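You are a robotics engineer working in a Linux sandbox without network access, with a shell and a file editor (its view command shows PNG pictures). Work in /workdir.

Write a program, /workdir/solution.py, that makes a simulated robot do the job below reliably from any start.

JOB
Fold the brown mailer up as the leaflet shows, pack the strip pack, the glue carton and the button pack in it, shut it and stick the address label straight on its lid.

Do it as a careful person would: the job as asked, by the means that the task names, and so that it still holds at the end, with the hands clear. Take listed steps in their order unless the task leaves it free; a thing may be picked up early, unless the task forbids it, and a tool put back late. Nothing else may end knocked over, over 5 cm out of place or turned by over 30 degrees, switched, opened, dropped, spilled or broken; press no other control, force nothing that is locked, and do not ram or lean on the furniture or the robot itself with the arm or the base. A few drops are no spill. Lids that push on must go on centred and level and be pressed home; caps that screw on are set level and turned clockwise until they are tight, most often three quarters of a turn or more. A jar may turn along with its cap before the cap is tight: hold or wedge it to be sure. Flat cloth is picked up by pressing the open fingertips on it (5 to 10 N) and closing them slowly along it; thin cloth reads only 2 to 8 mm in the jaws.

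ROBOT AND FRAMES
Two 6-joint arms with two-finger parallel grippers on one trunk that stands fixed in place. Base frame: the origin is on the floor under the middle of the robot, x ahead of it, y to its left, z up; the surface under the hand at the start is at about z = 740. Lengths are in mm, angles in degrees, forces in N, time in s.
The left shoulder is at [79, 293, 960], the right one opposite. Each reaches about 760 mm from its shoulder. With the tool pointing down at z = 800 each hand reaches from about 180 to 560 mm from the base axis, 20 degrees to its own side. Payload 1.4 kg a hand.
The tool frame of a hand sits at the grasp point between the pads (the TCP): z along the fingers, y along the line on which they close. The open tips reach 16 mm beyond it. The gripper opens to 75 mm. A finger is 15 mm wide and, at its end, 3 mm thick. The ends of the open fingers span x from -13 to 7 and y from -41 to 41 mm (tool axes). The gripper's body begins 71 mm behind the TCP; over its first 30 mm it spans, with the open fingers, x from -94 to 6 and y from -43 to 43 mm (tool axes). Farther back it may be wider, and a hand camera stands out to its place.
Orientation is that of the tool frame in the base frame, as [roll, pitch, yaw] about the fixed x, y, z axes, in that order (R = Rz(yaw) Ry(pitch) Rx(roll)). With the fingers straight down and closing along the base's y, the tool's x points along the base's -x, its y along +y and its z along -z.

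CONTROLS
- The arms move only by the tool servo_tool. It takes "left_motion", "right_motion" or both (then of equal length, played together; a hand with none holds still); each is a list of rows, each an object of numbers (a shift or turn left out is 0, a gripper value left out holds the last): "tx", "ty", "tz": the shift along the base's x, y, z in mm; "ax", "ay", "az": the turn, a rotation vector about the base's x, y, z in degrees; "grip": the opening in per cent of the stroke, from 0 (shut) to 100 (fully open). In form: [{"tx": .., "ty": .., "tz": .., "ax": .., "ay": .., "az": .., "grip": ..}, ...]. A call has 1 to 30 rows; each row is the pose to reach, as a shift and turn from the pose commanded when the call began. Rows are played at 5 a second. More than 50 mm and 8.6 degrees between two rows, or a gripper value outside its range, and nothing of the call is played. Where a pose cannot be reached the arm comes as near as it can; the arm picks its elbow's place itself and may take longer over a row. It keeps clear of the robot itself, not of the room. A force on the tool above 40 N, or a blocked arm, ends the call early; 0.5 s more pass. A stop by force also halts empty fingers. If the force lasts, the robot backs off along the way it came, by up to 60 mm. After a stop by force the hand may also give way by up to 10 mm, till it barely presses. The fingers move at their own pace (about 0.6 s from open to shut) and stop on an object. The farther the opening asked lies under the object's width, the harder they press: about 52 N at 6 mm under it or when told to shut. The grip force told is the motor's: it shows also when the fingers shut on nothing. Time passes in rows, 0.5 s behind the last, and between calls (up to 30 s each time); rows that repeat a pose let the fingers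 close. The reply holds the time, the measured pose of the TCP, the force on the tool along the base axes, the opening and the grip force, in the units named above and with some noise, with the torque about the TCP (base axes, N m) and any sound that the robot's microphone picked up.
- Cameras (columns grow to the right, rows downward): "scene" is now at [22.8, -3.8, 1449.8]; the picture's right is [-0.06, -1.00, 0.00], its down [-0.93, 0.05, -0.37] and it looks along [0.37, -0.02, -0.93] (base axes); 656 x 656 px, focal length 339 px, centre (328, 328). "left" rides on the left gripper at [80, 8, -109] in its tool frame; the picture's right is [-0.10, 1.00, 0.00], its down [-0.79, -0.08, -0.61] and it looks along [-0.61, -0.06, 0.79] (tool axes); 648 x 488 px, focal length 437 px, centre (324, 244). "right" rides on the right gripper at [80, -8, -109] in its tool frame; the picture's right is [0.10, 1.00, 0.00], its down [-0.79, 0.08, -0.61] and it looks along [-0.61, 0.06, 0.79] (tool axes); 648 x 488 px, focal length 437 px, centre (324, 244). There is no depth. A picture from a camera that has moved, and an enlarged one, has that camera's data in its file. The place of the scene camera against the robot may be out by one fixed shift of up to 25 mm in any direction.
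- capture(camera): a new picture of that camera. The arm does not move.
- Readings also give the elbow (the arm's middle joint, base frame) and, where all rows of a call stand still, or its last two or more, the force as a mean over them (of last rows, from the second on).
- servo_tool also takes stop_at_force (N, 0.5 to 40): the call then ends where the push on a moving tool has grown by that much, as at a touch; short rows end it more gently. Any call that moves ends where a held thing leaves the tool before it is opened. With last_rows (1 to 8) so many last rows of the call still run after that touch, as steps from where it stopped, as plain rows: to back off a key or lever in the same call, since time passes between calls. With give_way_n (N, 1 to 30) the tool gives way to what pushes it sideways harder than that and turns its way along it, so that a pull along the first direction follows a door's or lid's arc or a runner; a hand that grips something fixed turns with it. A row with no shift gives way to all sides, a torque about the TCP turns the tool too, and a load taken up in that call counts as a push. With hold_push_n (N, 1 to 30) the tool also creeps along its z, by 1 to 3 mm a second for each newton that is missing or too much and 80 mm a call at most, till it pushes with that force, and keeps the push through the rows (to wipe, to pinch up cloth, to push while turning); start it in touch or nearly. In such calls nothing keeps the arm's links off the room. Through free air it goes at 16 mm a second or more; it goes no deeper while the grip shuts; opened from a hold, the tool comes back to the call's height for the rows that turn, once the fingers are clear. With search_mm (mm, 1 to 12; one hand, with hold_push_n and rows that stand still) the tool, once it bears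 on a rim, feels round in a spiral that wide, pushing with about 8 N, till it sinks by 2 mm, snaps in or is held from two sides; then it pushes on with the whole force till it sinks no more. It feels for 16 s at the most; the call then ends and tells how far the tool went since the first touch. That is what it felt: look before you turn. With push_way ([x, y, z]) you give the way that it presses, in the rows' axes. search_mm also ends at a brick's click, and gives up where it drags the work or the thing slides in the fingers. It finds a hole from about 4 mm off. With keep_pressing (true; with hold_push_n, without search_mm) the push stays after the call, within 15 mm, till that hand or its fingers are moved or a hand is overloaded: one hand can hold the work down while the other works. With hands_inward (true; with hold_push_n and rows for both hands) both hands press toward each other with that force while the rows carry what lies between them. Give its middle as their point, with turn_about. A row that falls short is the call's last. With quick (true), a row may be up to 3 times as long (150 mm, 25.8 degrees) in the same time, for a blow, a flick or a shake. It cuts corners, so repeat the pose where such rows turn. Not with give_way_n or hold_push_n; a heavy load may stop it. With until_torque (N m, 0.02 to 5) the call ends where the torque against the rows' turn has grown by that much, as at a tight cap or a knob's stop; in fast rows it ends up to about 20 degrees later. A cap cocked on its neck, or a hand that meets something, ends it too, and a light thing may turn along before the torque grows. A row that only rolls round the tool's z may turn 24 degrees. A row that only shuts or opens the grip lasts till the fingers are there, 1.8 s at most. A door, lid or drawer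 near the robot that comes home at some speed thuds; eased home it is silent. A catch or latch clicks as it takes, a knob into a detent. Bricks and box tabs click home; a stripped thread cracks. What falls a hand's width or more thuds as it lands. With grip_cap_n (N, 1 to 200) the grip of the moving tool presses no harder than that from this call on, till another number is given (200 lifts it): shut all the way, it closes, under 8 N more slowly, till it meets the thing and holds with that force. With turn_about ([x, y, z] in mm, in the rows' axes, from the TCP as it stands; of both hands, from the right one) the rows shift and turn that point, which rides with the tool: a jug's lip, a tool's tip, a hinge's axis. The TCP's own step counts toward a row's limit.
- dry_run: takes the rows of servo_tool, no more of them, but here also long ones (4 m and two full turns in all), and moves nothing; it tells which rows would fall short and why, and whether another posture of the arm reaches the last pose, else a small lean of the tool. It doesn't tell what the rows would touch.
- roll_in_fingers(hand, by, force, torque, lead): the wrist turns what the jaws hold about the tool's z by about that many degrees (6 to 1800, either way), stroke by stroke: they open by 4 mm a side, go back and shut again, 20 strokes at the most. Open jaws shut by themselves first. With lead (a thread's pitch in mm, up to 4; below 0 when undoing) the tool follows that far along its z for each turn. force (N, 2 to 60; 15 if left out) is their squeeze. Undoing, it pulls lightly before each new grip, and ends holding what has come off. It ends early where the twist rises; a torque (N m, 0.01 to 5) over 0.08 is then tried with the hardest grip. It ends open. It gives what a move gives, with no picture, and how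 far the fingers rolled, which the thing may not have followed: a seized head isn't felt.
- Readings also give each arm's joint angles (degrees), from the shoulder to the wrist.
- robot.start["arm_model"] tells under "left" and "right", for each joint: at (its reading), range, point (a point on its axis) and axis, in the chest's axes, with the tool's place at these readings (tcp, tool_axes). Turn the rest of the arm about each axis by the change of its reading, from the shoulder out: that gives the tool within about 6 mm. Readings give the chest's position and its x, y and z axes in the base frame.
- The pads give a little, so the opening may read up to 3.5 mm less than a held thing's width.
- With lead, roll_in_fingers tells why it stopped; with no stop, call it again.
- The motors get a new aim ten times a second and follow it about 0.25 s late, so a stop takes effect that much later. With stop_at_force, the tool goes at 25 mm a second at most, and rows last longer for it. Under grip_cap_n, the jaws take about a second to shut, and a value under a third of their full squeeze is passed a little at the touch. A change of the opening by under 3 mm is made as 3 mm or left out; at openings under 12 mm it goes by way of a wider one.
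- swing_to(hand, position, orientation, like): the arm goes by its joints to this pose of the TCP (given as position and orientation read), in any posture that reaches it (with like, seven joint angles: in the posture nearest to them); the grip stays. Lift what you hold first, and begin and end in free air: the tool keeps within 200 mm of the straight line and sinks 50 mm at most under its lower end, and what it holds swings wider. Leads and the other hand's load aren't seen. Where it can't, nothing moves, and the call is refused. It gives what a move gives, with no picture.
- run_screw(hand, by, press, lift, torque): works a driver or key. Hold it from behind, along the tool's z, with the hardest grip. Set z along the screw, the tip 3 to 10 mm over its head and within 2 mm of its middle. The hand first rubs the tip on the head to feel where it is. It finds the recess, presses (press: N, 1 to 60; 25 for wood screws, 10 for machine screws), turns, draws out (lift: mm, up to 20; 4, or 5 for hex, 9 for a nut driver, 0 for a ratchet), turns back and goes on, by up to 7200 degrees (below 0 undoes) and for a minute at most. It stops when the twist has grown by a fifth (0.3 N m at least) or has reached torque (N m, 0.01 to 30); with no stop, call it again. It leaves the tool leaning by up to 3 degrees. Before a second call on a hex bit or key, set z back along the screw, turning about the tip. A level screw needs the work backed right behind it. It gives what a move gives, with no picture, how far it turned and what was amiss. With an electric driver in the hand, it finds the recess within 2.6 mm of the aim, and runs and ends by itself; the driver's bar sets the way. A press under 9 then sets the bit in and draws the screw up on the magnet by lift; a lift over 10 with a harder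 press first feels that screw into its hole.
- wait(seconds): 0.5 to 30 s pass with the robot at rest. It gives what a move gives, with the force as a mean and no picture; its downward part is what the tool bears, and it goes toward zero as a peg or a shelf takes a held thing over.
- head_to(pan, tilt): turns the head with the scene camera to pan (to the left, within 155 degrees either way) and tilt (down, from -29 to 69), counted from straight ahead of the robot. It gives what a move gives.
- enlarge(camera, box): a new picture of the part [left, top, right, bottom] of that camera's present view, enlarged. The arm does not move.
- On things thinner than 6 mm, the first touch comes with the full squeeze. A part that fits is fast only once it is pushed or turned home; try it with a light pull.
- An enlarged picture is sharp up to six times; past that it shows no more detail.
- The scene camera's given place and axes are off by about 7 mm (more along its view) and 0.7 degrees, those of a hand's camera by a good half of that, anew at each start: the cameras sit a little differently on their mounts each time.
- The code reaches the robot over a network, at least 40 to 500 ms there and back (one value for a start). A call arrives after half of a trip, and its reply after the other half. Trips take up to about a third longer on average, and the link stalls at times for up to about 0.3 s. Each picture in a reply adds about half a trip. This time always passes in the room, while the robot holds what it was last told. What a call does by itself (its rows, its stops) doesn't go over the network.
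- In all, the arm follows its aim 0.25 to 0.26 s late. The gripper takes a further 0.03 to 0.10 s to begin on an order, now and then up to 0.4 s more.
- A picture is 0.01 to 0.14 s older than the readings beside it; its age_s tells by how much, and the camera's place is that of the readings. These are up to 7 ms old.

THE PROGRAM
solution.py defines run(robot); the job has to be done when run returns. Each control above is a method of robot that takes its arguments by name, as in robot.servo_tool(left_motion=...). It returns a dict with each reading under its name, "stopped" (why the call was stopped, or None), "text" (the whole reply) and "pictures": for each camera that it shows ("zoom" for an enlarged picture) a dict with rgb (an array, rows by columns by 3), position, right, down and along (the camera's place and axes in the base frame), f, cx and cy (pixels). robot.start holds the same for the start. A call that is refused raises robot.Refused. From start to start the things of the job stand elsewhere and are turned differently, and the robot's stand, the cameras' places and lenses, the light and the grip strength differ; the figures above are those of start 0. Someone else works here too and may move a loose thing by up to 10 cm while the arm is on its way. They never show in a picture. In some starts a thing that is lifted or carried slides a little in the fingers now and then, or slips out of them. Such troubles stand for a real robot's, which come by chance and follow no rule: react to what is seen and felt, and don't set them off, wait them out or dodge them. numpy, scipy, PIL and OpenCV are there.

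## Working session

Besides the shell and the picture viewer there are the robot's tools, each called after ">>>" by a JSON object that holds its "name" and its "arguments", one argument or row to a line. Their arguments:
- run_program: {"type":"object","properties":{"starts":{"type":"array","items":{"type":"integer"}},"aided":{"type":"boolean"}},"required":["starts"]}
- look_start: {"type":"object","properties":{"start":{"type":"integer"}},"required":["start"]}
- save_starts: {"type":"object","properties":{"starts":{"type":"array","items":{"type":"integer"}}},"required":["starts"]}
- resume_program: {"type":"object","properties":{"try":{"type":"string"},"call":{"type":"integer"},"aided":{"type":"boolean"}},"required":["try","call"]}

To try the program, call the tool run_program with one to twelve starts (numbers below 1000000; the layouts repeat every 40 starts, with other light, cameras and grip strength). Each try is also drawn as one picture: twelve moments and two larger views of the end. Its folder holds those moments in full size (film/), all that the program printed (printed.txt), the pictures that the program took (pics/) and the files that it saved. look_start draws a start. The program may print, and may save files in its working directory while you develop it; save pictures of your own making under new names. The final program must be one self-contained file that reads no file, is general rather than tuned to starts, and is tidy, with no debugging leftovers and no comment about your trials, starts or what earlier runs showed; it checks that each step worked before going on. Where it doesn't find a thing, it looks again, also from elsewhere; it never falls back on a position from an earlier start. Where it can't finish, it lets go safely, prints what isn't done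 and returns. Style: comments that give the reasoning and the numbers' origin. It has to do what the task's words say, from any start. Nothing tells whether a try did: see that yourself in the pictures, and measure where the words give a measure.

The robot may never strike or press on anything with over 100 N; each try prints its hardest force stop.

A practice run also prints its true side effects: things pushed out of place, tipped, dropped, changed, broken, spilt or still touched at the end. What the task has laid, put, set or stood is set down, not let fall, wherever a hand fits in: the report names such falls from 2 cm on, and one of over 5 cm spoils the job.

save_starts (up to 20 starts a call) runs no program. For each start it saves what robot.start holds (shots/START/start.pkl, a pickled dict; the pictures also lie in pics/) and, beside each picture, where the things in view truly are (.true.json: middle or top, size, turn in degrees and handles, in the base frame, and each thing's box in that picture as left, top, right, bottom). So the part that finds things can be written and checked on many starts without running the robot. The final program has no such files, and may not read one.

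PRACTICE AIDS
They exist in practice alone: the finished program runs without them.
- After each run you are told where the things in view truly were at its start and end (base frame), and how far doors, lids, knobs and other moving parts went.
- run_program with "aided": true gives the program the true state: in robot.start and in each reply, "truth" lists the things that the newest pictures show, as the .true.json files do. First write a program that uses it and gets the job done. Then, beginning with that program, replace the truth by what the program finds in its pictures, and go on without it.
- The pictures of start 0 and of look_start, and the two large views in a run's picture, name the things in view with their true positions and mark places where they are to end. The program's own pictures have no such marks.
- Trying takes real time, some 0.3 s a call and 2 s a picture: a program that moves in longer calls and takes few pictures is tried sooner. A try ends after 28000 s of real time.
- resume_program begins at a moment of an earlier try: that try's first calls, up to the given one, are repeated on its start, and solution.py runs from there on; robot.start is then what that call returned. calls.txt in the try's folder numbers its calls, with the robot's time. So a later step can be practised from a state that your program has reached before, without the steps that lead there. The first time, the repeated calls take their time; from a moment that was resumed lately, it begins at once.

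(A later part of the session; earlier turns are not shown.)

```bash
cd /workdir; cat src/a_geom.py src/b_arm.py
```

```text
import re
from collections import namedtuple
from contextlib import suppress
from copy import copy
from functools import lru_cache, partial
from itertools import product
import time

import cv2
import numpy as np
from scipy.ndimage import (binary_dilation, binary_fill_holes, distance_transform_edt, label as label_patches,
                           maximum_filter1d)
from scipy.optimize import least_squares
from scipy.spatial.transform import Rotation

inv, norm = np.linalg.inv, np.linalg.norm
SIDES = LEFT, RIGHT = 1, -1     # a hand is named by the sign of y on its side
TABLE = 740.0


class Failed(Exception):
    """A step did not work; the text says which."""


# ---------------------------------------------------------------- geometry (mm, degrees)

def turn(vector):
    return cv2.Rodrigues(np.radians(np.asarray(vector, float)))[0]


def turn_vector(matrix):
    return Rotation.from_matrix(matrix).as_rotvec(degrees=True)


def frame(origin=(0, 0, 0), axes=np.eye(3)):
    pose = np.eye(4)
    pose[:3, :3], pose[:3, 3] = axes, origin
    return pose


def flat(x, y, yaw, z=TABLE):
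    return frame((x, y, z), turn((0, 0, yaw)))


def yaw_of(pose):
    return np.degrees(np.arctan2(pose[1, 0], pose[0, 0]))


def carry(pose, points):
    return np.asarray(points, float) @ pose[:3, :3].T + pose[:3, 3]


def unit(vector):
    return np.asarray(vector, float) / norm(vector)


def cos(angle):
    return np.cos(np.radians(angle))


def sin(angle):
    return np.sin(np.radians(angle))


def span(start, end, step):
    return np.linspace(start, end, int(np.ceil(abs(end - start) / step)) + 1)


def chunks(count, size):
    return np.array_split(np.arange(count), np.ceil(count / size))


def blend(a, b, share):
    """The pose that lies this share of the way from a to b."""
    twist = turn_vector(b[:3, :3] @ a[:3, :3].T)
    return frame(a[:3, 3] + share * (b[:3, 3] - a[:3, 3]), turn(share * twist) @ a[:3, :3])


def rows_needed(a, b, step, twist):
    far = norm(b[:3, 3] - a[:3, 3]) / step
    return int(np.ceil(max(far, norm(turn_vector(b[:3, :3] @ a[:3, :3].T)) / twist, 0.1)))


CELL = 4.0      # mm between the points of a view from above
GRID = np.stack(np.meshgrid(np.arange(100, 1000, CELL), np.arange(-760, 760, CELL), indexing='ij'), 2)


def at_height(points, z):
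    return np.concatenate([points, np.full((*np.shape(points)[:-1], 1), z)], -1)


def nudged(pose, change):
    return pose @ frame(change[:3], turn(change[3:]))


def on_map(values, points):
    cells = np.clip(np.round((points[..., :2] - GRID[0, 0]) / CELL), 0, np.array(values.shape) - 1)
    return values[tuple(np.moveaxis(cells.astype(int), -1, 0))]


# ---------------------------------------------------------------- the mailer
# Its frame: origin on the table under the middle of the floor panel, u (x) toward the lid,
# v (y) to the left. The outlines are those of the flat blank, measured in the pictures.

CARD = 2.8
FLOOR_U, FLOOR_V = 66.5, 108.3
LID_END = 269.1     # u of the tuck flap's crease
LID_TOP = 74        # height of the shut box


def both_halves(half):
    half = np.array(half, float)
    return np.vstack([half, (half * [1, -1])[::-1]])


def rectangle(length, width):
    return both_halves([(-length / 2, width / 2), (length / 2, width / 2)])


def blank():
    """name: (parent, a point of the crease, its axis, outline). Paired panels are (name, side)."""
    panels = {
        'floor': (None, None, None, both_halves([(-66.5, 108.3), (66.5, 108.3)])),
        'front': ('floor', (-66.5, 0), (0, 1), both_halves([(-139, 105), (-66.5, 105)])),
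        'back': ('floor', (66.5, 0), (0, -1), both_halves([(66.5, 105), (139.6, 105)])),
        'lid': ('back', (139.6, 0), (0, -1), both_halves([(139.6, 97.6), (269.1, 97.6)])),
        'tuck': ('lid', (269.1, 0), (0, -1),
                 both_halves([(269.1, 93), (315, 93), (326, 90), (333, 82), (335.5, 71)]))}
    ear = np.array([(69.5, 105), (137.5, 105), (134.5, 142), (121.5, 166), (73, 166), (69.5, 163)])
    wing = [(142, 97.6), (263, 97.6), (240, 161.5), (195, 161.5), (172, 145), (157, 131),
            (148, 119), (143.5, 108)]
    for s in (LEFT, RIGHT):
        for name, parent, crease, outline in (
                ('front ear', 'front', 105, ear * [-1, 1]), ('back ear', 'back', 105, ear),
                ('wing', 'lid', 97.6, wing),
                ('outer', 'floor', 108.3, [(-68, 108.3), (68, 108.3), (68, 181.3), (-68, 181.3)]),
                ('top', ('outer', s), 181.3, [(-64, 181.3), (64, 181.3), (64, 188.2), (-64, 188.2)]),
                ('inner', ('top', s), 188.2, [(-64, 188.2), (64, 188.2), (61.3, 258), (-61.3, 258)])):
            panels[name, s] = (parent, (0, s * crease), (s, 0), np.array(outline, float) * [1, s])
    return panels


PANELS = blank()


@lru_cache(200)
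def crease(name, angle):
    """The motion that folds a panel of the flat blank by this angle."""
    _, point, axis, _ = PANELS[name]
    pivot, fold = np.array([*point, CARD / 2]), turn(np.array([*axis, 0]) * angle)
    return frame(pivot - fold @ pivot, fold)


def panel_frames(pose, angles):
    # With its back crease bent a little the blank may rest on its lid, the floor tilted up.
    frames = {'floor': pose @ crease('back', -angles.get('tilt', 0))}
    for name, (parent, *_) in PANELS.items():
        if parent:
            frames[name] = frames[parent] @ crease(name, angles.get(name, 0))
    return frames


def outward(outline):
    """Unit normals of a convex outline's edges, pointing out."""
    along = np.roll(outline, -1, 0) - outline
    normals = along[:, ::-1] * [1, -1] / norm(along, axis=1)[:, None]
    return normals * np.sign(np.sum(normals * (outline - outline.mean(0)), 1))[:, None]


def slab_distance(pose, outline, thickness, points):
    """From points to a convex outline that is thickened along its frame's z (never too large)."""
    local, normals = carry(inv(pose), points), outward(outline)
    beside = (local[..., :2] @ normals.T - np.sum(normals * outline, 1)).max(-1)
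    above = np.abs(local[..., 2] - thickness / 2) - thickness / 2
    return np.hypot(np.maximum(beside, 0), np.maximum(above, 0))


# ---------------------------------------------------------------- one arm

JOINTS = [0, 1, 3, 4, 5, 6]     # the third of the seven readings is no joint
TIP = 16.0                      # the fingertips lie this far beyond the TCP
# Friction makes each joint trail its command by this much (measured in free moves).
LAG = np.array([0.35, 1.3, 0.95, 1.15, 1.1, 0.85])
# N m per radian with which the joints pull toward their command.
STIFFNESS = np.array([80, 80, 80, 10, 10, 10.0])
NOTHING = np.zeros((0, 3))
CAMERA = 21     # radius of the ball round a hand's camera


def hand_balls(gap):
    """Balls (x, y, z, radius) in the tool frame that cover the gripper and its camera."""
    balls = [(x, y, -63, 14) for x in (-82, -57, -31, -6) for y in (-32, -11, 11, 32)]
    balls += [(-44, 0, -95, 32), (-44, 0, -125, 32), (-80, 0, -90, 20), (-44, 0, -166, 40),
              (80, 0, -115, CAMERA), (45, 0, -115, 9), (15, 0, -115, 9)]
    # A finger is a wedge: straight on the camera's side, sloping at 45 degrees on the other.
    for z, back, thick, count in ((14, -4, 2.5, 2), (6, -12, 4, 2), (-4, -22, 7, 3),
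                                  (-14, -33, 12, 3), (-26, -48, 17, 3), (-41, -85, 24, 4)):
        balls += [(x, side * (gap + thick) / 2, z, thick / 2) for side in (1, -1)
                  for x in np.linspace(back + thick / 2, 7 - thick / 2, count)]
    return np.array(balls, float)


class Arm:
    """Kinematics of one arm, for many postures at once, as it is read and as it truly stands."""

    load = NOTHING      # corners of what the hand carries, in the tool frame
    adrift = True       # whether its command is known only roughly
    push = 0            # how hard it is told to push
    effort = 1.0        # and the share of that push which the robot allows

    def __init__(self, side, start):
        self.side, self.name = side, 'left' if side == LEFT else 'right'
        model, chest = start['arm_model'][self.name], np.array(start['chest position'])
        self.zero = np.array(model['at'])[JOINTS]
        self.limits = np.array(model['range'])[JOINTS].T
        self.points = np.array(model['point'])[JOINTS] + chest
        self.axes = np.array([unit(model['axis'][j]) for j in JOINTS])
        self.home = frame(model['tcp'] + chest, turn(turn_vector(np.array(model['tool_axes']).T)))
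        # Rows: joint offsets, sag per N m of weight, shift and turn of the foot and of the camera.
        self.error = np.zeros((4, 6))
        self.gap = start[self.name + '_finger_gap']
        self.relax(start)
        self.command = self.nominal(self.aim)[0][0]

    def joints(self, reading):
        return np.array(reading[self.name + '_joint angles'])[JOINTS]

    def relax(self, reading):
        """Aim at where the arm stands."""
        self.aim, self.drag, self.push = self.joints(reading), np.zeros(6), 0
        self.ordered = (self.aim, 0)

    def nominal(self, q):
        """Tool poses, joint points and joint axes by the robot's own model."""
        q = np.atleast_2d(q)
        spin, shift = np.tile(np.eye(3), (len(q), 1, 1)), np.zeros((len(q), 3))
        points, axes = [], []
        for point, axis, angle in zip(self.points, self.axes, (q - self.zero).T):
            points.append(spin @ point + shift)
            axes.append(spin @ axis)
            skew = np.cross(np.eye(3), axis)
            spin = spin @ (np.eye(3) + sin(angle)[:, None, None] * skew
                           + (1 - cos(angle))[:, None, None] * (skew @ skew))
            shift = points[-1] - spin @ point
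        poses = np.tile(np.eye(4), (len(q), 1, 1))
        poses[:, :3, :3], poses[:, :3, 3] = spin, shift
        return poses @ self.home, np.stack(points, 1), np.stack(axes, 1)

    def true(self, q, error=None):
        """The same with the calibrated errors."""
        offset, sag, foot = (self.error if error is None else error)[:3]
        poses, points, axes = self.nominal(q)
        # Rough masses (kg) of the links beyond each joint: only the load's shape matters.
        centres = [points[:, 1:3].mean(1), points[:, 2:4].mean(1), points[:, 4], points[:, 5],
                   (poses @ [-35, 0, -100, 1])[:, :3]]
        weight = np.zeros((len(poses), 6))
        for last, (mass, centre) in enumerate(zip((1.2, 0.9, 0.45, 0.4, 0.75), centres), 2):
            lever = np.cross(axes[:, :last], centre[:, None] - points[:, :last])
            weight[:, :last] -= 9.81e-3 * mass * lever[..., 2]
        poses, points, axes = self.nominal(q + offset + sag * weight)
        base = frame(self.points[0] + foot[:3], turn(foot[3:])) @ frame(-self.points[0])
        return base @ poses, carry(base, points), axes @ base[:3, :3].T

    def camera(self, q, given, error=None):
        """The true pose of the hand's camera, from the one that comes with its picture."""
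        error = self.error if error is None else error
        return nudged(np.squeeze(self.true(q, error)[0] @ inv(self.nominal(q)[0])) @ given, error[3])

    def roughly(self, goals):
        """Joint angles for these poses in closed form: the wrist lies in the arm's upright plane,
        in which the second to fourth joints turn. The lengths are those of the arm's model."""
        goals = mirrored(self.side, frame(-np.r_[self.points[0, :2], self.points[1, 2]]) @ goals)
        x, y, z = (goals[:, :3] @ (-44, 0, -166.3, 1)).T
        out = np.c_[x, y, 0 * z] / np.hypot(x, y)[:, None]
        ahead, aside, up = np.einsum('kpi,pij->kpj', [out, np.cross((0, 0, 1), out), 0 * out + (0, 0, 1)], goals[:, :3, :3])
        pitch = np.pi + np.arctan2(-ahead[:, 2], -up[:, 2])
        rolled = np.cos(pitch)[:, None] * ahead - np.sin(pitch)[:, None] * up
        # Height and distance from the shoulder as a complex number.
        wrist = z + 1j * (np.hypot(x, y) - 20) - 74 * np.exp(1j * pitch)
        elbow = np.arccos(np.clip((np.abs(wrist) ** 2 - 264 ** 2 - 252.2 ** 2) / (2 * 264 * 252.2), -0.99, 0.99))
        shoulder = np.angle(wrist / (264 + 252.2 * np.exp(1j * elbow)))
        elbow += np.arctan2(60, 245)
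        return np.degrees(np.c_[-np.arctan2(y, x), shoulder, elbow, pitch - shoulder - elbow,
                                np.arccos(-aside[:, 2]), np.arctan2(rolled[:, 1], rolled[:, 0])])

    def solve(self, goals):
        """Joint readings at which the tool truly has these poses, and by how much it misses."""
        goals = np.array(goals)
        q = np.clip(self.roughly(goals) - self.error[0], *self.limits)
        short, busy = np.full(len(q), np.inf), np.arange(len(q))
        for _ in range(10):
            poses, points, axes = self.true(q[busy])
            twist = turn_vector(goals[busy, :3, :3] @ poses[:, :3, :3].transpose(0, 2, 1))
            # A degree of twist counts like 3 mm.
            miss = np.hstack([goals[busy, :3, 3] - poses[:, :3, 3], 3 * twist])
            slope = np.concatenate([np.radians(np.cross(axes, poses[:, None, :3, 3] - points)),
                                    3 * axes], 2)
            step = np.linalg.solve(slope @ slope.transpose(0, 2, 1) + 0.02 * np.eye(6),
                                   slope @ miss[..., None])[..., 0]
            step /= np.maximum(1, np.abs(step).max(1, keepdims=True) / 30)
            moved = np.clip(q[busy] + step, self.limits[0] + 3, self.limits[1] - 3) - q[busy]
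            q[busy], short[busy] = q[busy] + moved, norm(miss, axis=1)
            busy = busy[np.abs(moved).max(1) > 0.05]
            if not len(busy):
                break
        return q, short

    def slack(self, q, miss):
        """How far these postures are from the joints' limits, a degree counting like 3 mm.
        A nearly straight elbow is hard to steer."""
        angles = np.minimum(q - self.limits[0] - (4, 4, 22, 4, 4, 4), self.limits[1] - 4 - q).min(1)
        return np.where(miss > 1, -10 - miss, 3 * angles)

    def balls(self, q, gap, as_read=False):
        """Centres (postures, balls, 3) and radii of balls round hand, wrist and both long links."""
        poses, points, axes = self.nominal(q) if as_read else self.true(q)
        hand = np.vstack([hand_balls(gap), np.insert(self.load, 3, 4, 1)])
        motor = points[:, 4] - 27 * axes[:, 4]
        links = [points[:, j] + share * (points[:, j - 1] - points[:, j])
                 for j in (3, 2) for share in (0, 0.2, 0.4, 0.6, 0.8)]
        centres = hand[:, :3] @ poses[:, :3, :3].transpose(0, 2, 1) + poses[:, None, :3, 3]
        centres = np.concatenate([centres, np.stack([points[:, 4], motor, *links], 1)], 1)
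        return centres, np.r_[hand[:, 3], 38, 40, [45] * len(links)]

    def levers(self, q):
        """Metres that the fingertips move for a radian of each joint, and the joints' axes."""
        poses, points, axes = self.nominal(q)
        return np.cross(axes, (poses @ [0, 0, TIP, 1])[:, None, :3] - points) / 1000, axes

    def give(self, way):
        """Millimetres by which a newton along this direction holds the fingertips back."""
        return 1000 * np.sum((self.levers(self.aim)[0] @ way) ** 2 / STIFFNESS)

    def wind(self, q, force):
        """How far the joints' commands must lie beyond q for the fingertips to push with force."""
        levers, axes = self.levers(q)
        wind = np.degrees(np.sum(levers * np.reshape(force, (-1, 1, 3)), 2) / STIFFNESS)
        # More than 21 degrees between tool and command would come near the robot's force stop.
        return wind / np.maximum(1, norm(wind[:, None] @ axes, axis=2) / 21)

    def order(self, q, force):
        """Aim at the posture q, the fingertips pushing with force: the joints' commands for that
        in free air, and what the push adds to them."""
        # A joint that has moved 0.1 degrees one way is sliding that way against its friction.
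        self.drag = np.clip(self.drag + (q - self.aim) / 0.1, -1, 1)
        self.aim, self.push = q, norm(force)
        self.effort = self.effort if self.push else 1.0
        self.ordered = (q + LAG * self.drag, self.wind(q, force)[0])
        return self.ordered

    def pose_for(self, free, wind):
        return self.nominal(np.clip(free + self.effort * wind, self.limits[0] + 0.3, self.limits[1] - 0.3))[0][0]

    def overdone(self, trouble):
        """Whether this only means that the push it was told to give is more than the robot allows."""
        if f'({self.name} hand): the arm was blocked' in trouble:
            return self.push > 6 and self.effort > 0.6
        return self.push > 12 and self.effort > 0.6 and bool(re.search(self.name + r' hand(\): the force| out of reach)', trouble))

    def row(self, pose, gap):
        """The row of servo_tool that commands this pose."""
        change = np.r_[pose[:3, 3] - self.command[:3, 3],
                       turn_vector(pose[:3, :3] @ self.command[:3, :3].T)]
        row = dict(zip(('tx', 'ty', 'tz', 'ax', 'ay', 'az'), change.tolist()))
        if gap is not None:
            row['grip'] = float(np.clip(gap / 0.75, 0, 100))
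        return row
```

```bash
cd /workdir; cat src/c_rig.py src/k_job.py
```

```text
# ---------------------------------------------------------------- moving both arms

TO_ROBOT, OUTWARD = (-1, 0, 0), (0, 1, 0)


def lean(sideways, forward=0):
    """Direction of a left hand's fingers that lean inward and away from the robot."""
    return np.array([sin(forward) * cos(sideways), -sin(sideways), -cos(forward) * cos(sideways)])


def tool(point, fingers, camera, offset=(2, 0, TIP)):
    """Tool pose with its point `offset` at `point`, given where fingers and camera side face."""
    z = unit(fingers)
    y = unit(np.cross(z, camera))
    axes = np.c_[np.cross(y, z), y, z]
    return frame(point - axes @ offset, axes)


def mirrored(side, pose):
    """Poses are written for the left hand; this gives the same for either."""
    flip = np.diag([1, side, 1, 1])
    return flip @ pose @ flip


def raised(pose, height):
    return frame((0, 0, height)) @ pose


def backed(pose, distance):
    return pose @ frame((0, 0, -distance))


def between(ours, theirs):
    """The clearance between two arms' balls; the small ones at the fingertips are left out."""
    (a, ra), (b, rb) = ((centres[:, radii > 8], radii[radii > 8]) for centres, radii in (ours, theirs))
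    squares = np.sum(a * a, 2)[..., None] + np.sum(b * b, 2)[:, None] - 2 * a @ b.transpose(0, 2, 1)
    return ((np.sqrt(np.abs(squares)) - rb).min(2) - ra).min(1)


def from_plate(centres, radii):
    """The plate that carries the arms reaches to x = 160, at z = 840 to 862; the hands must also
    keep 60 mm from the shoulders that stand on it."""
    x, y, z = np.moveaxis(centres, 2, 0)
    plate = np.hypot(np.maximum(x - 160, 0), np.maximum(np.abs(z - 851) - 11, 0)) - radii
    shoulder = norm([x - 60, np.abs(y) - 300, z - 960], axis=0) - 60 - radii
    return np.minimum(plate[:, :-5].min(1), shoulder[:, :-12].min(1))


def from_mailer(centres, radii, angles):
    return np.min([(slab_distance(pose, PANELS[name][3], CARD, centres) - radii).min(1)
                   for name, pose in panel_frames(np.eye(4), angles).items()], 0)


class Rig:
    """The two arms, what is known to stand round them, and the ways to move them."""

    clicks = 0      # heard so far
    table_edge = 0
    holder = None   # (side, force) of a hand that presses the mailer on the table

    def __init__(self, robot):
        self.robot, self.reading = robot, robot.start
        self.arms = {side: Arm(side, robot.start) for side in (LEFT, RIGHT)}
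        self.box = None         # the mailer's pose
        self.angles = {}        # and the angles of its creases
        self.obstacles = {}     # name: (map of the distance from it, height of its top)
        self.scene_error = np.eye(4)
        self.cards = {}         # camera: the card's colour in its pictures
        self.packs = {}         # name: pose

    def pose(self, side):
        """Where the tool is meant to stand."""
        return self.arms[side].true(self.arms[side].aim)[0][0]

    def actual(self, side):
        arm = self.arms[side]
        return arm.true(arm.joints(self.reading))[0][0]

    def gap(self, side):
        return self.reading[self.arms[side].name + '_finger_gap']

    def expect(self, condition, trouble):
        if not condition:
            raise Failed(trouble)

    def play(self, sides, postures, gap=None, force=(0, 0, 0)):
        """Take one arm, or a pair, through these postures; gap and force may change by row."""
        if np.isscalar(sides):
            sides, postures = [sides], [postures]
        count = len(postures[0])
        forces = np.broadcast_to(force, (len(sides), count, 3))
        goals = [{side: (self.arms[side].order(q[k], push[k]), width)
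                  for side, q, push in zip(sides, postures, forces)}
                 for k, width in enumerate(np.broadcast_to(gap, count))]
        if self.holder and self.holder[0] in sides:
            self.holder = None
        if self.holder:
            # The table's friction alone does not hold the card: the holder pushes back as well.
            side, down = self.holder
            for goal, push in zip(goals, forces[0]):
                goal[side] = (self.arms[side].order(self.arms[side].aim, (*-0.55 * push[:2], -down)), None)
        while goals:
            goals = self.send(goals)

    def send(self, goals, **options):
        """One call of servo_tool toward these goals, {side: (order, gap)}; returns those left."""
        rows, reached, last = [], [], {side: self.arms[side].command for side in goals[0]}
        for k, goal in enumerate(goals[:30]):
            poses = {side: self.arms[side].pose_for(*order) for side, (order, _) in goal.items()}
            # servo_tool allows 30 rows of 50 mm and 8.6 degrees.
            parts = max(rows_needed(last[side], poses[side], 49, 8.4) for side in goal)
            rows += [{side: (blend(last[side], poses[side], (n + 1) / parts), gap)
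                      for side, (_, gap) in goal.items()} for n in range(parts)]
            reached += [k] * (parts - 1) + [k + 1]
            last = poses
        del rows[30:]
        self.reading = self.robot.servo_tool(**{
            self.arms[side].name + '_motion': [self.arms[side].row(*row[side]) for row in rows]
            for side in last}, **options)
        self.clicks += self.reading['text'].count('click')
        # A stop ends the call and relaxes both hands; a row that falls short only ends it.
        stop = self.reading['stopped'] or ''
        trouble = stop or ''.join(re.findall(r'.*short by.*', self.reading['text']))
        row = min(int(re.search(r'row (\d+)', trouble)[1]), len(rows)) if 'row ' in trouble else len(rows)
        for side, (pose, gap) in rows[row - 1].items():
            self.arms[side].command = pose
            self.arms[side].gap = self.arms[side].gap if gap is None else gap
        if not trouble:
            return goals[reached[row - 1]:]
        # Card that slides between the jaws counts as a lost load. After that, or after a push that
        # was too much, both hands are sent on to where they were meant to be.
        harmless = 'left the tool' in stop or any(arm.overdone(trouble) for arm in self.arms.values())
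        for side, arm in self.arms.items():
            arm.effort *= 0.85 if arm.overdone(trouble) else 1
            arm.adrift |= bool(stop) or side in last
            if stop:
                arm.command = arm.nominal(arm.joints(self.reading))[0][0]
            if not harmless:
                arm.relax(self.reading)
        if not harmless:
            self.holder = None
            raise Failed('an arm was stopped on its way')
        holding = {side: (arm.ordered, None) for side, arm in self.arms.items()}
        return [{**holding, **goal} for goal in goals[min(reached[row - 1], len(goals) - 1):]]

    def follow(self, side, poses, gap=None, force=(0, 0, 0)):
        postures, miss = self.arms[side].solve(poses)
        if miss.max() > 12:
            raise Failed(f'the {self.arms[side].name} arm cannot reach its work')
        self.play(side, postures, gap, force)

    def line(self, side, goal, step=15, gap=None, force=(0, 0, 0)):
        """Straight to the goal, step mm a row."""
        start = self.pose(side)
        count = rows_needed(start, goal, step, 6)
        self.follow(side, [blend(start, goal, (k + 1) / count) for k in range(count)], gap, force)

    def stay(self, side, gap=None, force=(0, 0, 0), rows=2):
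        self.play(side, [self.arms[side].aim] * rows, gap, force)

    def pause(self, seconds):
        self.reading = self.robot.wait(seconds=seconds)

    def settle(self, side):
        """The joints' friction varies: go on by what the tool still misses. Returns that shift."""
        miss = (self.pose(side) - self.actual(side)) @ (0, 0, TIP, 1)
        if norm(miss) < 3.5:
            return np.eye(4)
        self.line(side, frame(miss[:3]) @ self.pose(side), 6)
        return frame(miss[:3])

    def bear_down(self, side, force):
        self.stay(side, force=(0, 0, -force))
        self.holder = side, force

    def squeeze(self, side, force, rows=4):
        """Shut the jaws with no more than this force, which also caps all later grips."""
        goals = [{side: (self.arms[side].ordered, 0)}] * rows
        while goals:
            goals = self.send(goals, grip_cap_n=force)

    def keep_clear(self, name, cells, top):
        self.obstacles[name] = (CELL * distance_transform_edt(~cells), top)

    def room(self, side, postures, gap):
        """The clearance of an arm in these postures from each thing round it."""
        balls, other = self.arms[side].balls(postures, gap), self.arms[-side]
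        gaps = {'arm': between(balls, other.balls(other.aim, other.gap)), **self.surroundings(*balls),
                'table': (balls[0][..., 2] - balls[1]).min(1) - TABLE}
        if self.box is not None:
            gaps['mailer'] = from_mailer(carry(inv(self.box), balls[0]), balls[1], self.angles)
        return gaps

    def surroundings(self, centres, radii):
        gaps = {'plate': from_plate(centres, radii)}
        for name, (distances, top) in self.obstacles.items():
            gaps[name] = (np.hypot(on_map(distances, centres), np.maximum(centres[..., 2] - top, 0))
                          - radii).min(1)
        return gaps

    def parked(self, side):
        """Beside the mailer and high enough to pass over feeder, packs and side walls."""
        return mirrored(side, tool((330, 390, TABLE + 190), (sin(20), 0, -cos(20)), (-1, 0, 0)))

    def travel(self, side, goal, gap, leaving=False):
        """Through free air to the goal, by the route that keeps best clear of everything. A hand
        that is leaving its work may brush past the mailer if there is no other way."""
        arm, best = self.arms[side], (-np.inf, None)
        start, width = self.pose(side), max(gap, arm.gap)
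        ways = [(0, 0, 0), (0, 0, 50), (0, 0, 110), (-50, 0, 80), (0, side * 70, 60),
                (-60, side * 110, 110)]
        poses = [frame(way) @ end for end in (start, goal) for way in ways]
        stops, miss = arm.solve(poses + [self.parked(side)])
        if miss[len(ways)] > 2:
            raise Failed(f'the {arm.name} arm cannot reach its work')
        stops[0] = arm.aim
        routes = [[0, k, *via, k + len(ways), len(ways)] for via in ([], [-1]) for k in range(len(ways))]
        for route in routes:
            path = [arm.aim]
            for q in stops[route[1:]]:
                path += list(np.linspace(path[-1], q, int(np.ceil(np.abs(q - path[-1]).max() / 5)) + 1)[1:])
            clear = np.min(list(self.room(side, path, width).values()), 0)
            # The arm cuts corners, so 30 mm are asked for, but less near the route's ends.
            tips = arm.true(path)[0][:, :3, 3]
            wanted = np.minimum(30, np.minimum(clear[0] + norm(tips - tips[0], axis=1) / 4,
                                               clear[-1] + norm(tips - tips[-1], axis=1) / 4))
            score = (clear - wanted).min() - len(path) / 10
            if score > best[0]:
                best = (score, path, clear)
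            if (clear - wanted).min() > -1:
                break
        if best[2].min() < min(0, best[2][0], best[2][-1]) - (20 if leaving else 1):
            raise Failed(f'the {arm.name} arm has no free way')
        self.play(side, best[1], gap)

    def park(self, *sides):
        for side in sides:
            self.travel(side, self.parked(side), self.arms[side].gap, leaving=True)
            self.anchor(side)

    def anchor(self, side):
        """Rows count from the last command, which the start and any stop leave uncertain by some
        millimetres. swing_to, in free air, sets it anew."""
        arm = self.arms[side]
        if arm.adrift:
            angles = Rotation.from_matrix(arm.command[:3, :3]).as_euler('xyz', degrees=True)
            with suppress(self.robot.Refused):
                self.reading = self.robot.swing_to(hand=arm.name, position=arm.command[:3, 3].tolist(),
                                                   orientation=angles.tolist(), like=np.insert(arm.aim, 2, 0).tolist())
                arm.adrift = False


# ---------------------------------------------------------------- the job

TRIES = 5
Task = namedtuple('Task', 'what done creases ways')


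class Job(Planner):

    def withdraw(self):
        """After a mishap: let go of the mailer, back away along the fingers and upward, and put a
        pack back where it came from."""
        for side, arm in self.arms.items():
            if self.pose(side)[2, 3] < TABLE + 250 and rows_needed(self.pose(side), self.parked(side), 60, 30) > 1:
                with suppress(Failed):
                    self.stay(side, gap=None if len(arm.load) else max(self.gap(side), 24), rows=3)
                    self.play(side, arm.solve([raised(backed(self.pose(side), 10 * k), 8 * k) for k in range(1, 7)])[0])
        if self.holds_pack():
            with suppress(Failed):
                self.set_down(LEFT, *self.taken)

    def review(self, creases):
        """Take the hands away and look at the mailer; failing that, from under arms that stand farther off."""
        try:
            self.park(*SIDES)
            self.look(*creases)
        except Failed as trouble:
            print('Looking at the mailer:', trouble); dev_trouble(self)
            self.withdraw()
            self.park(*SIDES)
            self.step_aside(*SIDES)
            self.look(*creases)
            self.park(*SIDES)

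    def work(self, *tasks):
        """Do the first of these tasks that the scene camera does not show done, until all are."""
        tried = []
        while task := next((task for task in tasks if not task.done()), None):
            self.expect(sum(way in task.ways for way in tried) < TRIES, f'{task.what} did not work')
            # The same way would fail in the same manner.
            options = [way for way in task.ways if way not in tried[-1:]] or task.ways
            tried.append(options[0])
            try:
                tried[-1] = self.bring(options); print('==',self.reading['t'],task.what,tried[-1].args[0],self.why)
                tried[-1](self)
            except Failed as trouble:
                print(f'{task.what}: {trouble}'); dev_trouble(self)
                self.withdraw()
            self.review(task.creases)

    def bend(self, name, least, step, *choices):
        return Task(f'Folding {name}', lambda: self.angles.get(name, 0) > least, [name], ways(step, *choices))

    def start(self):
        """The blank is the measure for the calibration, so it must not have been moved meanwhile."""
        for _ in range(3):
            try:
                fit = self.calibrate(self.survey()); print('   calibrated',self.reading['t'],np.percentile(np.abs(fit),[50,90,100]))
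                measured = self.box
                self.look()
                self.expect(rows_needed(measured, self.box, 7, 2) == 1, 'the mailer was moved')
                break
            except Failed as trouble:
                print('Calibrating:', trouble)
        else:
            raise Failed('the arms could not be calibrated')
        self.picture()
        self.map_obstacles()
        for name in PACKS:
            self.search_pack(name)

    def fold(self):
        fork = [(205, 10, -28)]
        self.work(self.bend('back', 6.5, Folder.crease_back, SIDES, (12, 19), (-5, 10)),
                  self.bend('front', 9, Folder.crease_front, SIDES, fork, (0, 25)),
                  self.bend('back', 33, Folder.raise_lid, SIDES, fork, [(5, 12), (20, 12)]))
        self.work(self.bend('back', 79, Folder.overfold_back, SIDES, [(186, 10, -24), (186, 10, -32)], [(24, 17)]))
        self.work(self.bend('front', 62, Folder.fold_front, SIDES, [(18, 75), (10, 75)], [72]))
        for s, wall in product(SIDES, ('back', 'front')):
            self.work(self.bend((wall + ' ear', s), 65, Folder.fold_ear, [s], [wall]))
        for s in SIDES:
            self.work(Task('Rolling a side wall', lambda: s in self.locked, [('outer', s), ('top', s), ('inner', s)],
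                           ways(Folder.fold_side, [s], [(55, 42)], (8, 20))))

    def pack(self):
        # These tilts and rolls keep the hand clear of the walls and the lid.
        for name, tilt, rolls in zip(PACKS, (-21, -9, 10), ((5, 24), (0, 30), (14, 24))):
            roll = np.clip(self.grasp(name)[3], *rolls)
            self.work(Task(f'Packing the {name}', partial(self.packed, name), [],
                           ways(Packer.put_in, [name], [tilt], [roll, 17])))

    def close(self):
        for s in SIDES:
            self.work(self.bend(('wing', s), 90, Folder.fold_wing, [s], FRONT_GRIPS, [22]))
        self.work(self.bend('tuck', 30, Folder.fold_tuck, SIDES, FRONT_GRIPS, (40, 55)))
        # The box is easier to move while it is open, so it is shut where it can be labelled too.
        shutting = (SIDES, (10, 28), [-10], (15, 25))
        with suppress(Failed):
            self.bring(ways(Packer.shut_and_label, [LEFT], *shutting[1:]))
        self.work(Task('Shutting the lid', lambda: self.angles['lid'] > 84 and self.angles['tuck'] > 75, ['lid', 'tuck'],
                       ways(Folder.shut, *shutting)))
        self.angles.update(lid=90, tuck=88)

    def labelled(self):
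        """Whether the label is seen on the lid; notes where."""
        lid = carry(self.box, at_height(rectangle(220, 300), LID_TOP))
        seen = self.spot_label(self.picture(around=lid), TABLE + LID_TOP, self.box, 90)
        if seen is not None:
            self.stuck = inv(self.box) @ seen; print('label',self.stuck[:2,3],yaw_of(self.stuck))
        return seen is not None

    def stick_label(self):
        self.work(Task('Laying the label on', self.labelled, [], ways(Packer.lay_label)))
        self.work(Task('Pressing the label on', lambda: self.pressed, [], ways(Packer.press_label, SIDES, (20, 35))))
        self.expect(self.labelled(), 'the label has not stayed on the lid')

    def give_up(self):
        """Set a pack down, and leave the hands clear of everything."""
        for step in (self.withdraw, partial(self.park, LEFT), partial(self.park, RIGHT)):
            with suppress(Failed, self.robot.Refused):
                step()


def run(robot):
    job = Job(robot)
    stages = {'finding the things': job.start, 'folding the mailer up': job.fold, 'packing it': job.pack,
              'shutting it': job.close, 'sticking the label on': job.stick_label}
    for done, stage in enumerate(stages.values()):
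        try:
            stage()
        except (Failed, robot.Refused) as trouble:
            job.give_up()
            print(f'Stopped: {trouble}. Not done: {", ".join(list(stages)[done:])}.')
            return
    print('The mailer is folded, packed, shut and labelled.')
```

```bash
cd /workdir; cat src/f_pack.py
```

```text
# ---------------------------------------------------------------- packing and labelling

PACK_HEIGHT = 16
# Length and width; the place in the box (u, v) and the way the hand's camera faces there.
PACKS = {'strip pack': (125, 36, (31, 0), 90), 'glue carton': (92, 30, (-11, 27), 90),
         'button pack': (56, 42, (-22, -52), 180)}
LABEL_PLACE = flat(1, -20, 0, LID_TOP)      # as the leaflet has it, beside the print on the lid


def pack_colour(name, rgb):
    """Where a picture, scaled so that the card is 1, 1, 1, has this pack's colour."""
    red, green, blue = np.moveaxis(rgb + 0.05, 2, 0)
    mask = {'strip pack': (blue > 1) & (blue > 1.22 * red) & (blue < 1.75 * red),
            'glue carton': (blue > 1.75 * red) & (blue > 0.55),
            'button pack': (green > 1.6 * blue) & (red > 0.7)}[name]
    return mask.astype('f')


def over(yaw, tilt, roll):
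    """The hand with its fingertips at the origin and its camera toward yaw, tilted about the
    jaws' length and rolled about the line on which they close."""
    return frame(axes=turn((0, 0, yaw)) @ turn((tilt, 0, 0)) @ turn((0, roll, 0))) @ tool((0, 0, 0), (0, 0, -1), (1, 0, 0))


def hovering(grasp):
    """From here the hand's camera sees all of what it is to take."""
    return grasp @ frame((22, 0, -95))


class Packer(Folder):

    stuck = LABEL_PLACE     # where on the mailer the label is
    pressed = False         # and whether it has been pressed on
    taken = None            # where the pack in the hand came from, and how the hand stood there

    def spot_pack(self, name, picture, near, reach):
        """Look for a pack in this picture, and note where it lies."""
        outline, z = rectangle(*PACKS[name][:2]), near[2, 3]
        mask = pack_colour(name, picture.rgb / self.cards[picture.camera])
        for _ in range(2):
            # Closing takes away the print on the pack. Some of its sides show too.
            colour = cv2.morphologyEx(picture.from_above(mask, z + PACK_HEIGHT * 0.85), cv2.MORPH_CLOSE, np.ones((3, 3)))
            score = (2 * colour - 1) * picture.from_above(picture.clear, z + PACK_HEIGHT)
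            score[(self.obstacles['leaflet'][0] < 10) | (self.obstacles['feeder'][0] < 30)] = -1
            pose, fit = match(score, [outline], range(0, 180, 3), near, reach, 8)
            z = (BOARD_TOP if on_map(self.obstacles['board'][0], pose[:2, 3]) == 0 else
                 TABLE + CARD * np.all(np.abs(carry(inv(self.box), pose[:3, 3])[:2]) < (FLOOR_U, FLOOR_V)))
        # At least half of the pack must show.
        inside = footprint(pose, outline)
        found = fit > 0.35 and np.mean(score[inside] > 0) > 0.5
        if found:
            self.packs[name] = raised(pose, z - TABLE)
        return found

    def search_pack(self, name):
        for move in (self.step_aside, self.park):
            move(*SIDES)
            if self.spot_pack(name, self.picture(), flat(480, 250, 0, BOARD_TOP), 460):
                return
        raise Failed(f'the {name} is nowhere to be seen')

    def packed(self, name):
        """Whether the pack lies on the box's floor, clear of where wings and tuck flap come down."""
        room = carry(self.box, [(u, v, z) for u, v in rectangle(190, 270) for z in (0, 80)])
        if not self.spot_pack(name, self.picture(around=room), raised(self.box, CARD), 110):
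            return False
        u, v, _ = carry(inv(self.box) @ self.packs[name], at_height(rectangle(*PACKS[name][:2]), 0)).T
        print('   packed',name,np.array([u.min(),u.max(),v.min(),v.max()])); told(self,name)
        return u.min() > -60 and u.max() < 72 and np.abs(v).max() < 84

    def grasp(self, name):
        """The best way for the left hand to take a pack: the pack's frame turned to the hand's
        camera, its length and width in that frame, and the hand's tilt and roll."""
        arm, size = self.arms[LEFT], PACKS[name][:2]
        options = np.array(list(product(range(0, 360, 90 if size[0] < 60 else 180), range(-16, 17, 8), range(-15, 46, 5))))
        poses = np.array([self.packs[name] @ over(*option) for option in options])
        gap = size[0 if size[0] < 60 else 1] + 19
        spare = np.full(len(options), 25.0)
        for there in (raised(poses, 8), hovering(poses)):
            postures, miss = arm.solve(there)
            room = self.room(LEFT, postures, gap)
            centres, radii = arm.balls(postures, gap)
            others = [(slab_distance(pose, rectangle(*PACKS[other][:2]), PACK_HEIGHT, centres) - radii).min(1) + 15
                      for other, pose in self.packs.items() if other != name]
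            spare = np.min([spare, arm.slack(postures, miss), room['plate'] - 18, room['leaflet'], room['feeder'],
                            room['mailer'] + 15, *others], 0)
        yaw, tilt, roll = options.T
        # An upright hand grips deepest; the jaws have little to spare across a pack's length.
        best = np.argmax(spare - np.abs(tilt) / 2 - np.abs(roll - 18) / 5 - 6 * (yaw % 180 > 0))
        self.expect(spare[best] > -10, f'the {name} is out of reach')
        return (self.packs[name] @ flat(0, 0, yaw[best], 0), size[::-1 if yaw[best] % 180 else 1], tilt[best], roll[best])

    def pick(self, name):
        """Take a pack by its sides and lift it; the arm's load then has its corners."""
        for _ in range(4):
            lying, (length, width), tilt, roll = self.grasp(name)
            gap, believed = min(width + 30, 75), self.packs[name]
            self.travel(LEFT, hovering(lying @ over(0, tilt, roll)), gap)
            self.stay(LEFT, rows=2)
            if not self.spot_pack(name, self.picture(LEFT), believed, 120):
                self.search_pack(name)
            elif norm((self.packs[name] - believed)[:3, 3]) < 25 and abs(sin(yaw_of(inv(believed) @ self.packs[name]))) < 0.25:
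                break
        else:
            raise Failed(f'the {name} does not lie where it was seen')
        found = inv(lying) @ self.packs[name]
        lying = lying @ flat(*found[:2, 3], (yaw_of(found) + 45) % 90 - 45, found[2, 3])
        # The lower fingertip rests on the ground, and the hand sinks as the jaws close.
        grip = lying @ over(0, tilt, roll)
        self.line(LEFT, raised(grip, 45), 16)
        self.line(LEFT, raised(grip, 30), 6); tell(self,'over pack',LEFT)
        grip = self.settle(LEFT) @ grip
        self.line(LEFT, raised(grip, abs(sin(tilt)) * width / 2 - 3), 8); tell(self,'at pack',LEFT)
        self.squeeze(LEFT, 40, 7); tell(self,'gripped %.1f'%self.gap(LEFT),LEFT)
        self.expect(abs(self.gap(LEFT) - width) < 7, f'the {name} is not between the fingers')
        along = carry(inv(lying) @ self.actual(LEFT), (2, 0, TIP))[0]
        corners = [(x - along, y, z) for x, y in rectangle(length, width) for z in (0, PACK_HEIGHT)]
        self.arms[LEFT].load, self.taken = carry(inv(over(0, 0, roll)), corners), (lying, over(0, tilt, roll))
        self.line(LEFT, raised(grip, 40), 8); tell(self,'lifted %.1f %.0fN'%(self.gap(LEFT),self.reading['left_grasp_force']),LEFT)
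        self.line(LEFT, raised(grip, 100) if lying[2, 3] < BOARD_TOP else backed(raised(grip, 40), 50)); tell(self,'lifted %.1f %.0fN'%(self.gap(LEFT),self.reading['left_grasp_force']),LEFT)

    def holds_pack(self):
        if self.gap(LEFT) < 10:
            self.arms[LEFT].load = NOTHING
        return len(self.arms[LEFT].load) > 0

    def set_down(self, side, place, hand):
        """Lower the load on to this place until it or a fingertip touches, and let go."""
        arm, width = self.arms[side], self.gap(side)
        points = carry(hand, [*arm.load, (2, width / 2, TIP), (2, -width / 2, TIP)])
        pose = place @ frame((*-points[:8, :2].mean(0), -points[:, 2].min())) @ hand
        self.travel(side, raised(pose, 100), 0); tell(self,'above %.1f'%self.gap(side),side)
        self.expect(self.holds_pack(), 'the pack has slipped out of the fingers')
        self.line(side, raised(pose, 45), 12)
        self.line(side, raised(pose, 30), 6); tell(self,'low %.1f'%self.gap(side),side)
        pose = self.settle(side) @ pose
        self.line(side, raised(pose, -3), 6); tell(self,'down %.1f'%self.gap(side),side)
        self.expect(self.actual(side)[2, 3] < pose[2, 3] + 22, 'the pack has caught on something')
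        arm.load = NOTHING
        self.stay(side, gap=self.gap(side) + 9, rows=3)
        self.line(side, raised(pose, 95), 12); tell(self,'off',side)

    def put_in(self, name, tilt, roll):
        """The hand leans away from the nearest wall."""
        *_, (u, v), yaw = PACKS[name]
        if not self.holds_pack():
            self.pick(name)
        self.set_down(LEFT, self.box @ frame((u, v, CARD)), over(yaw, tilt, roll))

    def whiteness(self, picture):
        """1 on the label and -1 on the dark feeder, with the label's print taken out."""
        size = int(9 * picture.focal / norm(picture.pose[:3, 3] - self.label[:3, 3])) | 1
        blue = cv2.morphologyEx(picture.rgb[..., 2], cv2.MORPH_CLOSE, np.ones((size, size)))
        return np.clip(3 * blue / self.cards[picture.camera][2] - 3.3, -1, 1)

    def spot_label(self, picture, z, near=None, reach=np.inf):
        """The label's pose at this height as the picture shows it, or None."""
        white = self.whiteness(picture)
        score = picture.from_above(white, z) * picture.from_above(picture.clear, z)
        start, fit = match(score, [LABEL], range(-90, 90, 4), near, reach, 8)
        if fit < 0.5:
            return None
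        pose = start = raised(start, z - TABLE)
        points, normals = (at_height(part, 0) for part in along_edges(LABEL, 3))
        for reach in (8, 4):
            pixels, across, steep = picture.steps(white, carry(pose, points), normals @ pose[:3, :3].T, reach)

            def misses(change):
                off = picture.project(carry(start @ flat(*change, 0), points)) - pixels
                return np.r_[np.sum(off * across, 1)[steep > 0.3], change / 5]

            pose = start @ flat(*least_squares(misses, np.zeros(3), loss='cauchy').x, 0)
        return pose

    def take_label(self):
        """Pinch the end that hangs over the feeder's edge, and peel the label off upward."""
        def grip():
            return self.label @ tool((-37, 0, 0), lean(0, 45), OUTWARD)

        for _ in range(4):
            self.travel(RIGHT, raised(backed(grip(), 50), 45), 34)
            self.stay(RIGHT, rows=2)
            seen = self.spot_label(self.picture(RIGHT), FEEDER_TOP, self.label, 120)
            if seen is None:
                self.step_aside(RIGHT)
                self.find_label(self.picture())
                continue
            moved = rows_needed(seen, self.label, 25, 15) > 1
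            self.note_label(seen)
            if not moved:
                break
        else:
            raise Failed('the label was not found on its feeder')
        self.line(RIGHT, backed(grip(), 35), 10)
        self.settle(RIGHT); tell(self,'before',RIGHT)
        self.line(RIGHT, frame((self.pose(RIGHT) - self.actual(RIGHT))[:3, 3]) @ grip(), 6); tell(self,'at label',RIGHT)
        self.squeeze(RIGHT, 200); tell(self,'gripped %.2f'%self.gap(RIGHT),RIGHT)
        # It hangs on along the fingers.
        self.arms[RIGHT].load = at_height(rectangle(62, 20), TIP + 75)
        self.line(RIGHT, raised(grip(), 30), 4)
        self.line(RIGHT, raised(grip(), 110), 12); tell(self,'lifted',RIGHT)

    def lay_label(self):
        """The hanging end touches the lid first and sticks. The held end is lowered about it,
        and the opened fingers are drawn out from under it. The glue clings to them and would drag
        the box along, so the other hand holds it."""
        def at(a):
            radius = 81 + a / 11
            return self.box @ LABEL_PLACE @ tool((43 - radius * cos(a), 0, radius * sin(a)), lean(0, 48), OUTWARD)

        if not len(self.arms[RIGHT].load):
            self.take_label()
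            self.look()
        self.hold(LEFT, 0, 76, lean(34, 16), force=10, height=LID_TOP)
        self.travel(RIGHT, raised(at(55), 45), 0)
        self.line(RIGHT, raised(at(55), 25), 8)
        self.settle(RIGHT); tell(self,'above',RIGHT)
        self.line(RIGHT, at(55), 5); tell(self,'touch',RIGHT)
        self.follow(RIGHT, [at(a) for a in span(55, 7, 4)]); tell(self,'low',RIGHT)
        self.stay(RIGHT, gap=12, rows=3)
        self.arms[RIGHT].load = NOTHING
        self.line(RIGHT, frame(self.box[:3, :3] @ (-45, 0, 4)) @ at(7), 4); tell(self,'out',RIGHT)
        self.line(RIGHT, raised(self.pose(RIGHT), 40))
        self.let_go(LEFT, 50); tell(self,'free',RIGHT)

    def shut_and_label(self, *how):
        self.shut(*how)
        self.park(*SIDES)
        self.lay_label()

    def press_label(self, s, forward):
        """Both fingertips press it on, row by row from the end that stuck first."""
        def at(u, height=0):
            return self.box @ self.stuck @ tool((u, 0, height), lean(0, forward), TO_ROBOT)

        self.travel(s, at(42, 40), 36)
        for u in span(42, -42, 17):
            self.line(s, at(u, 12), 10)
            self.line(s, at(u, -1), 5)
            self.stay(s, force=[(0, 0, -push) for push in (2, 4, 7, 7)], rows=4); tell(self,'pressed',s)
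            self.line(s, at(u, 12), 10)
        self.line(s, at(-42, 60))
        self.pressed = True
```

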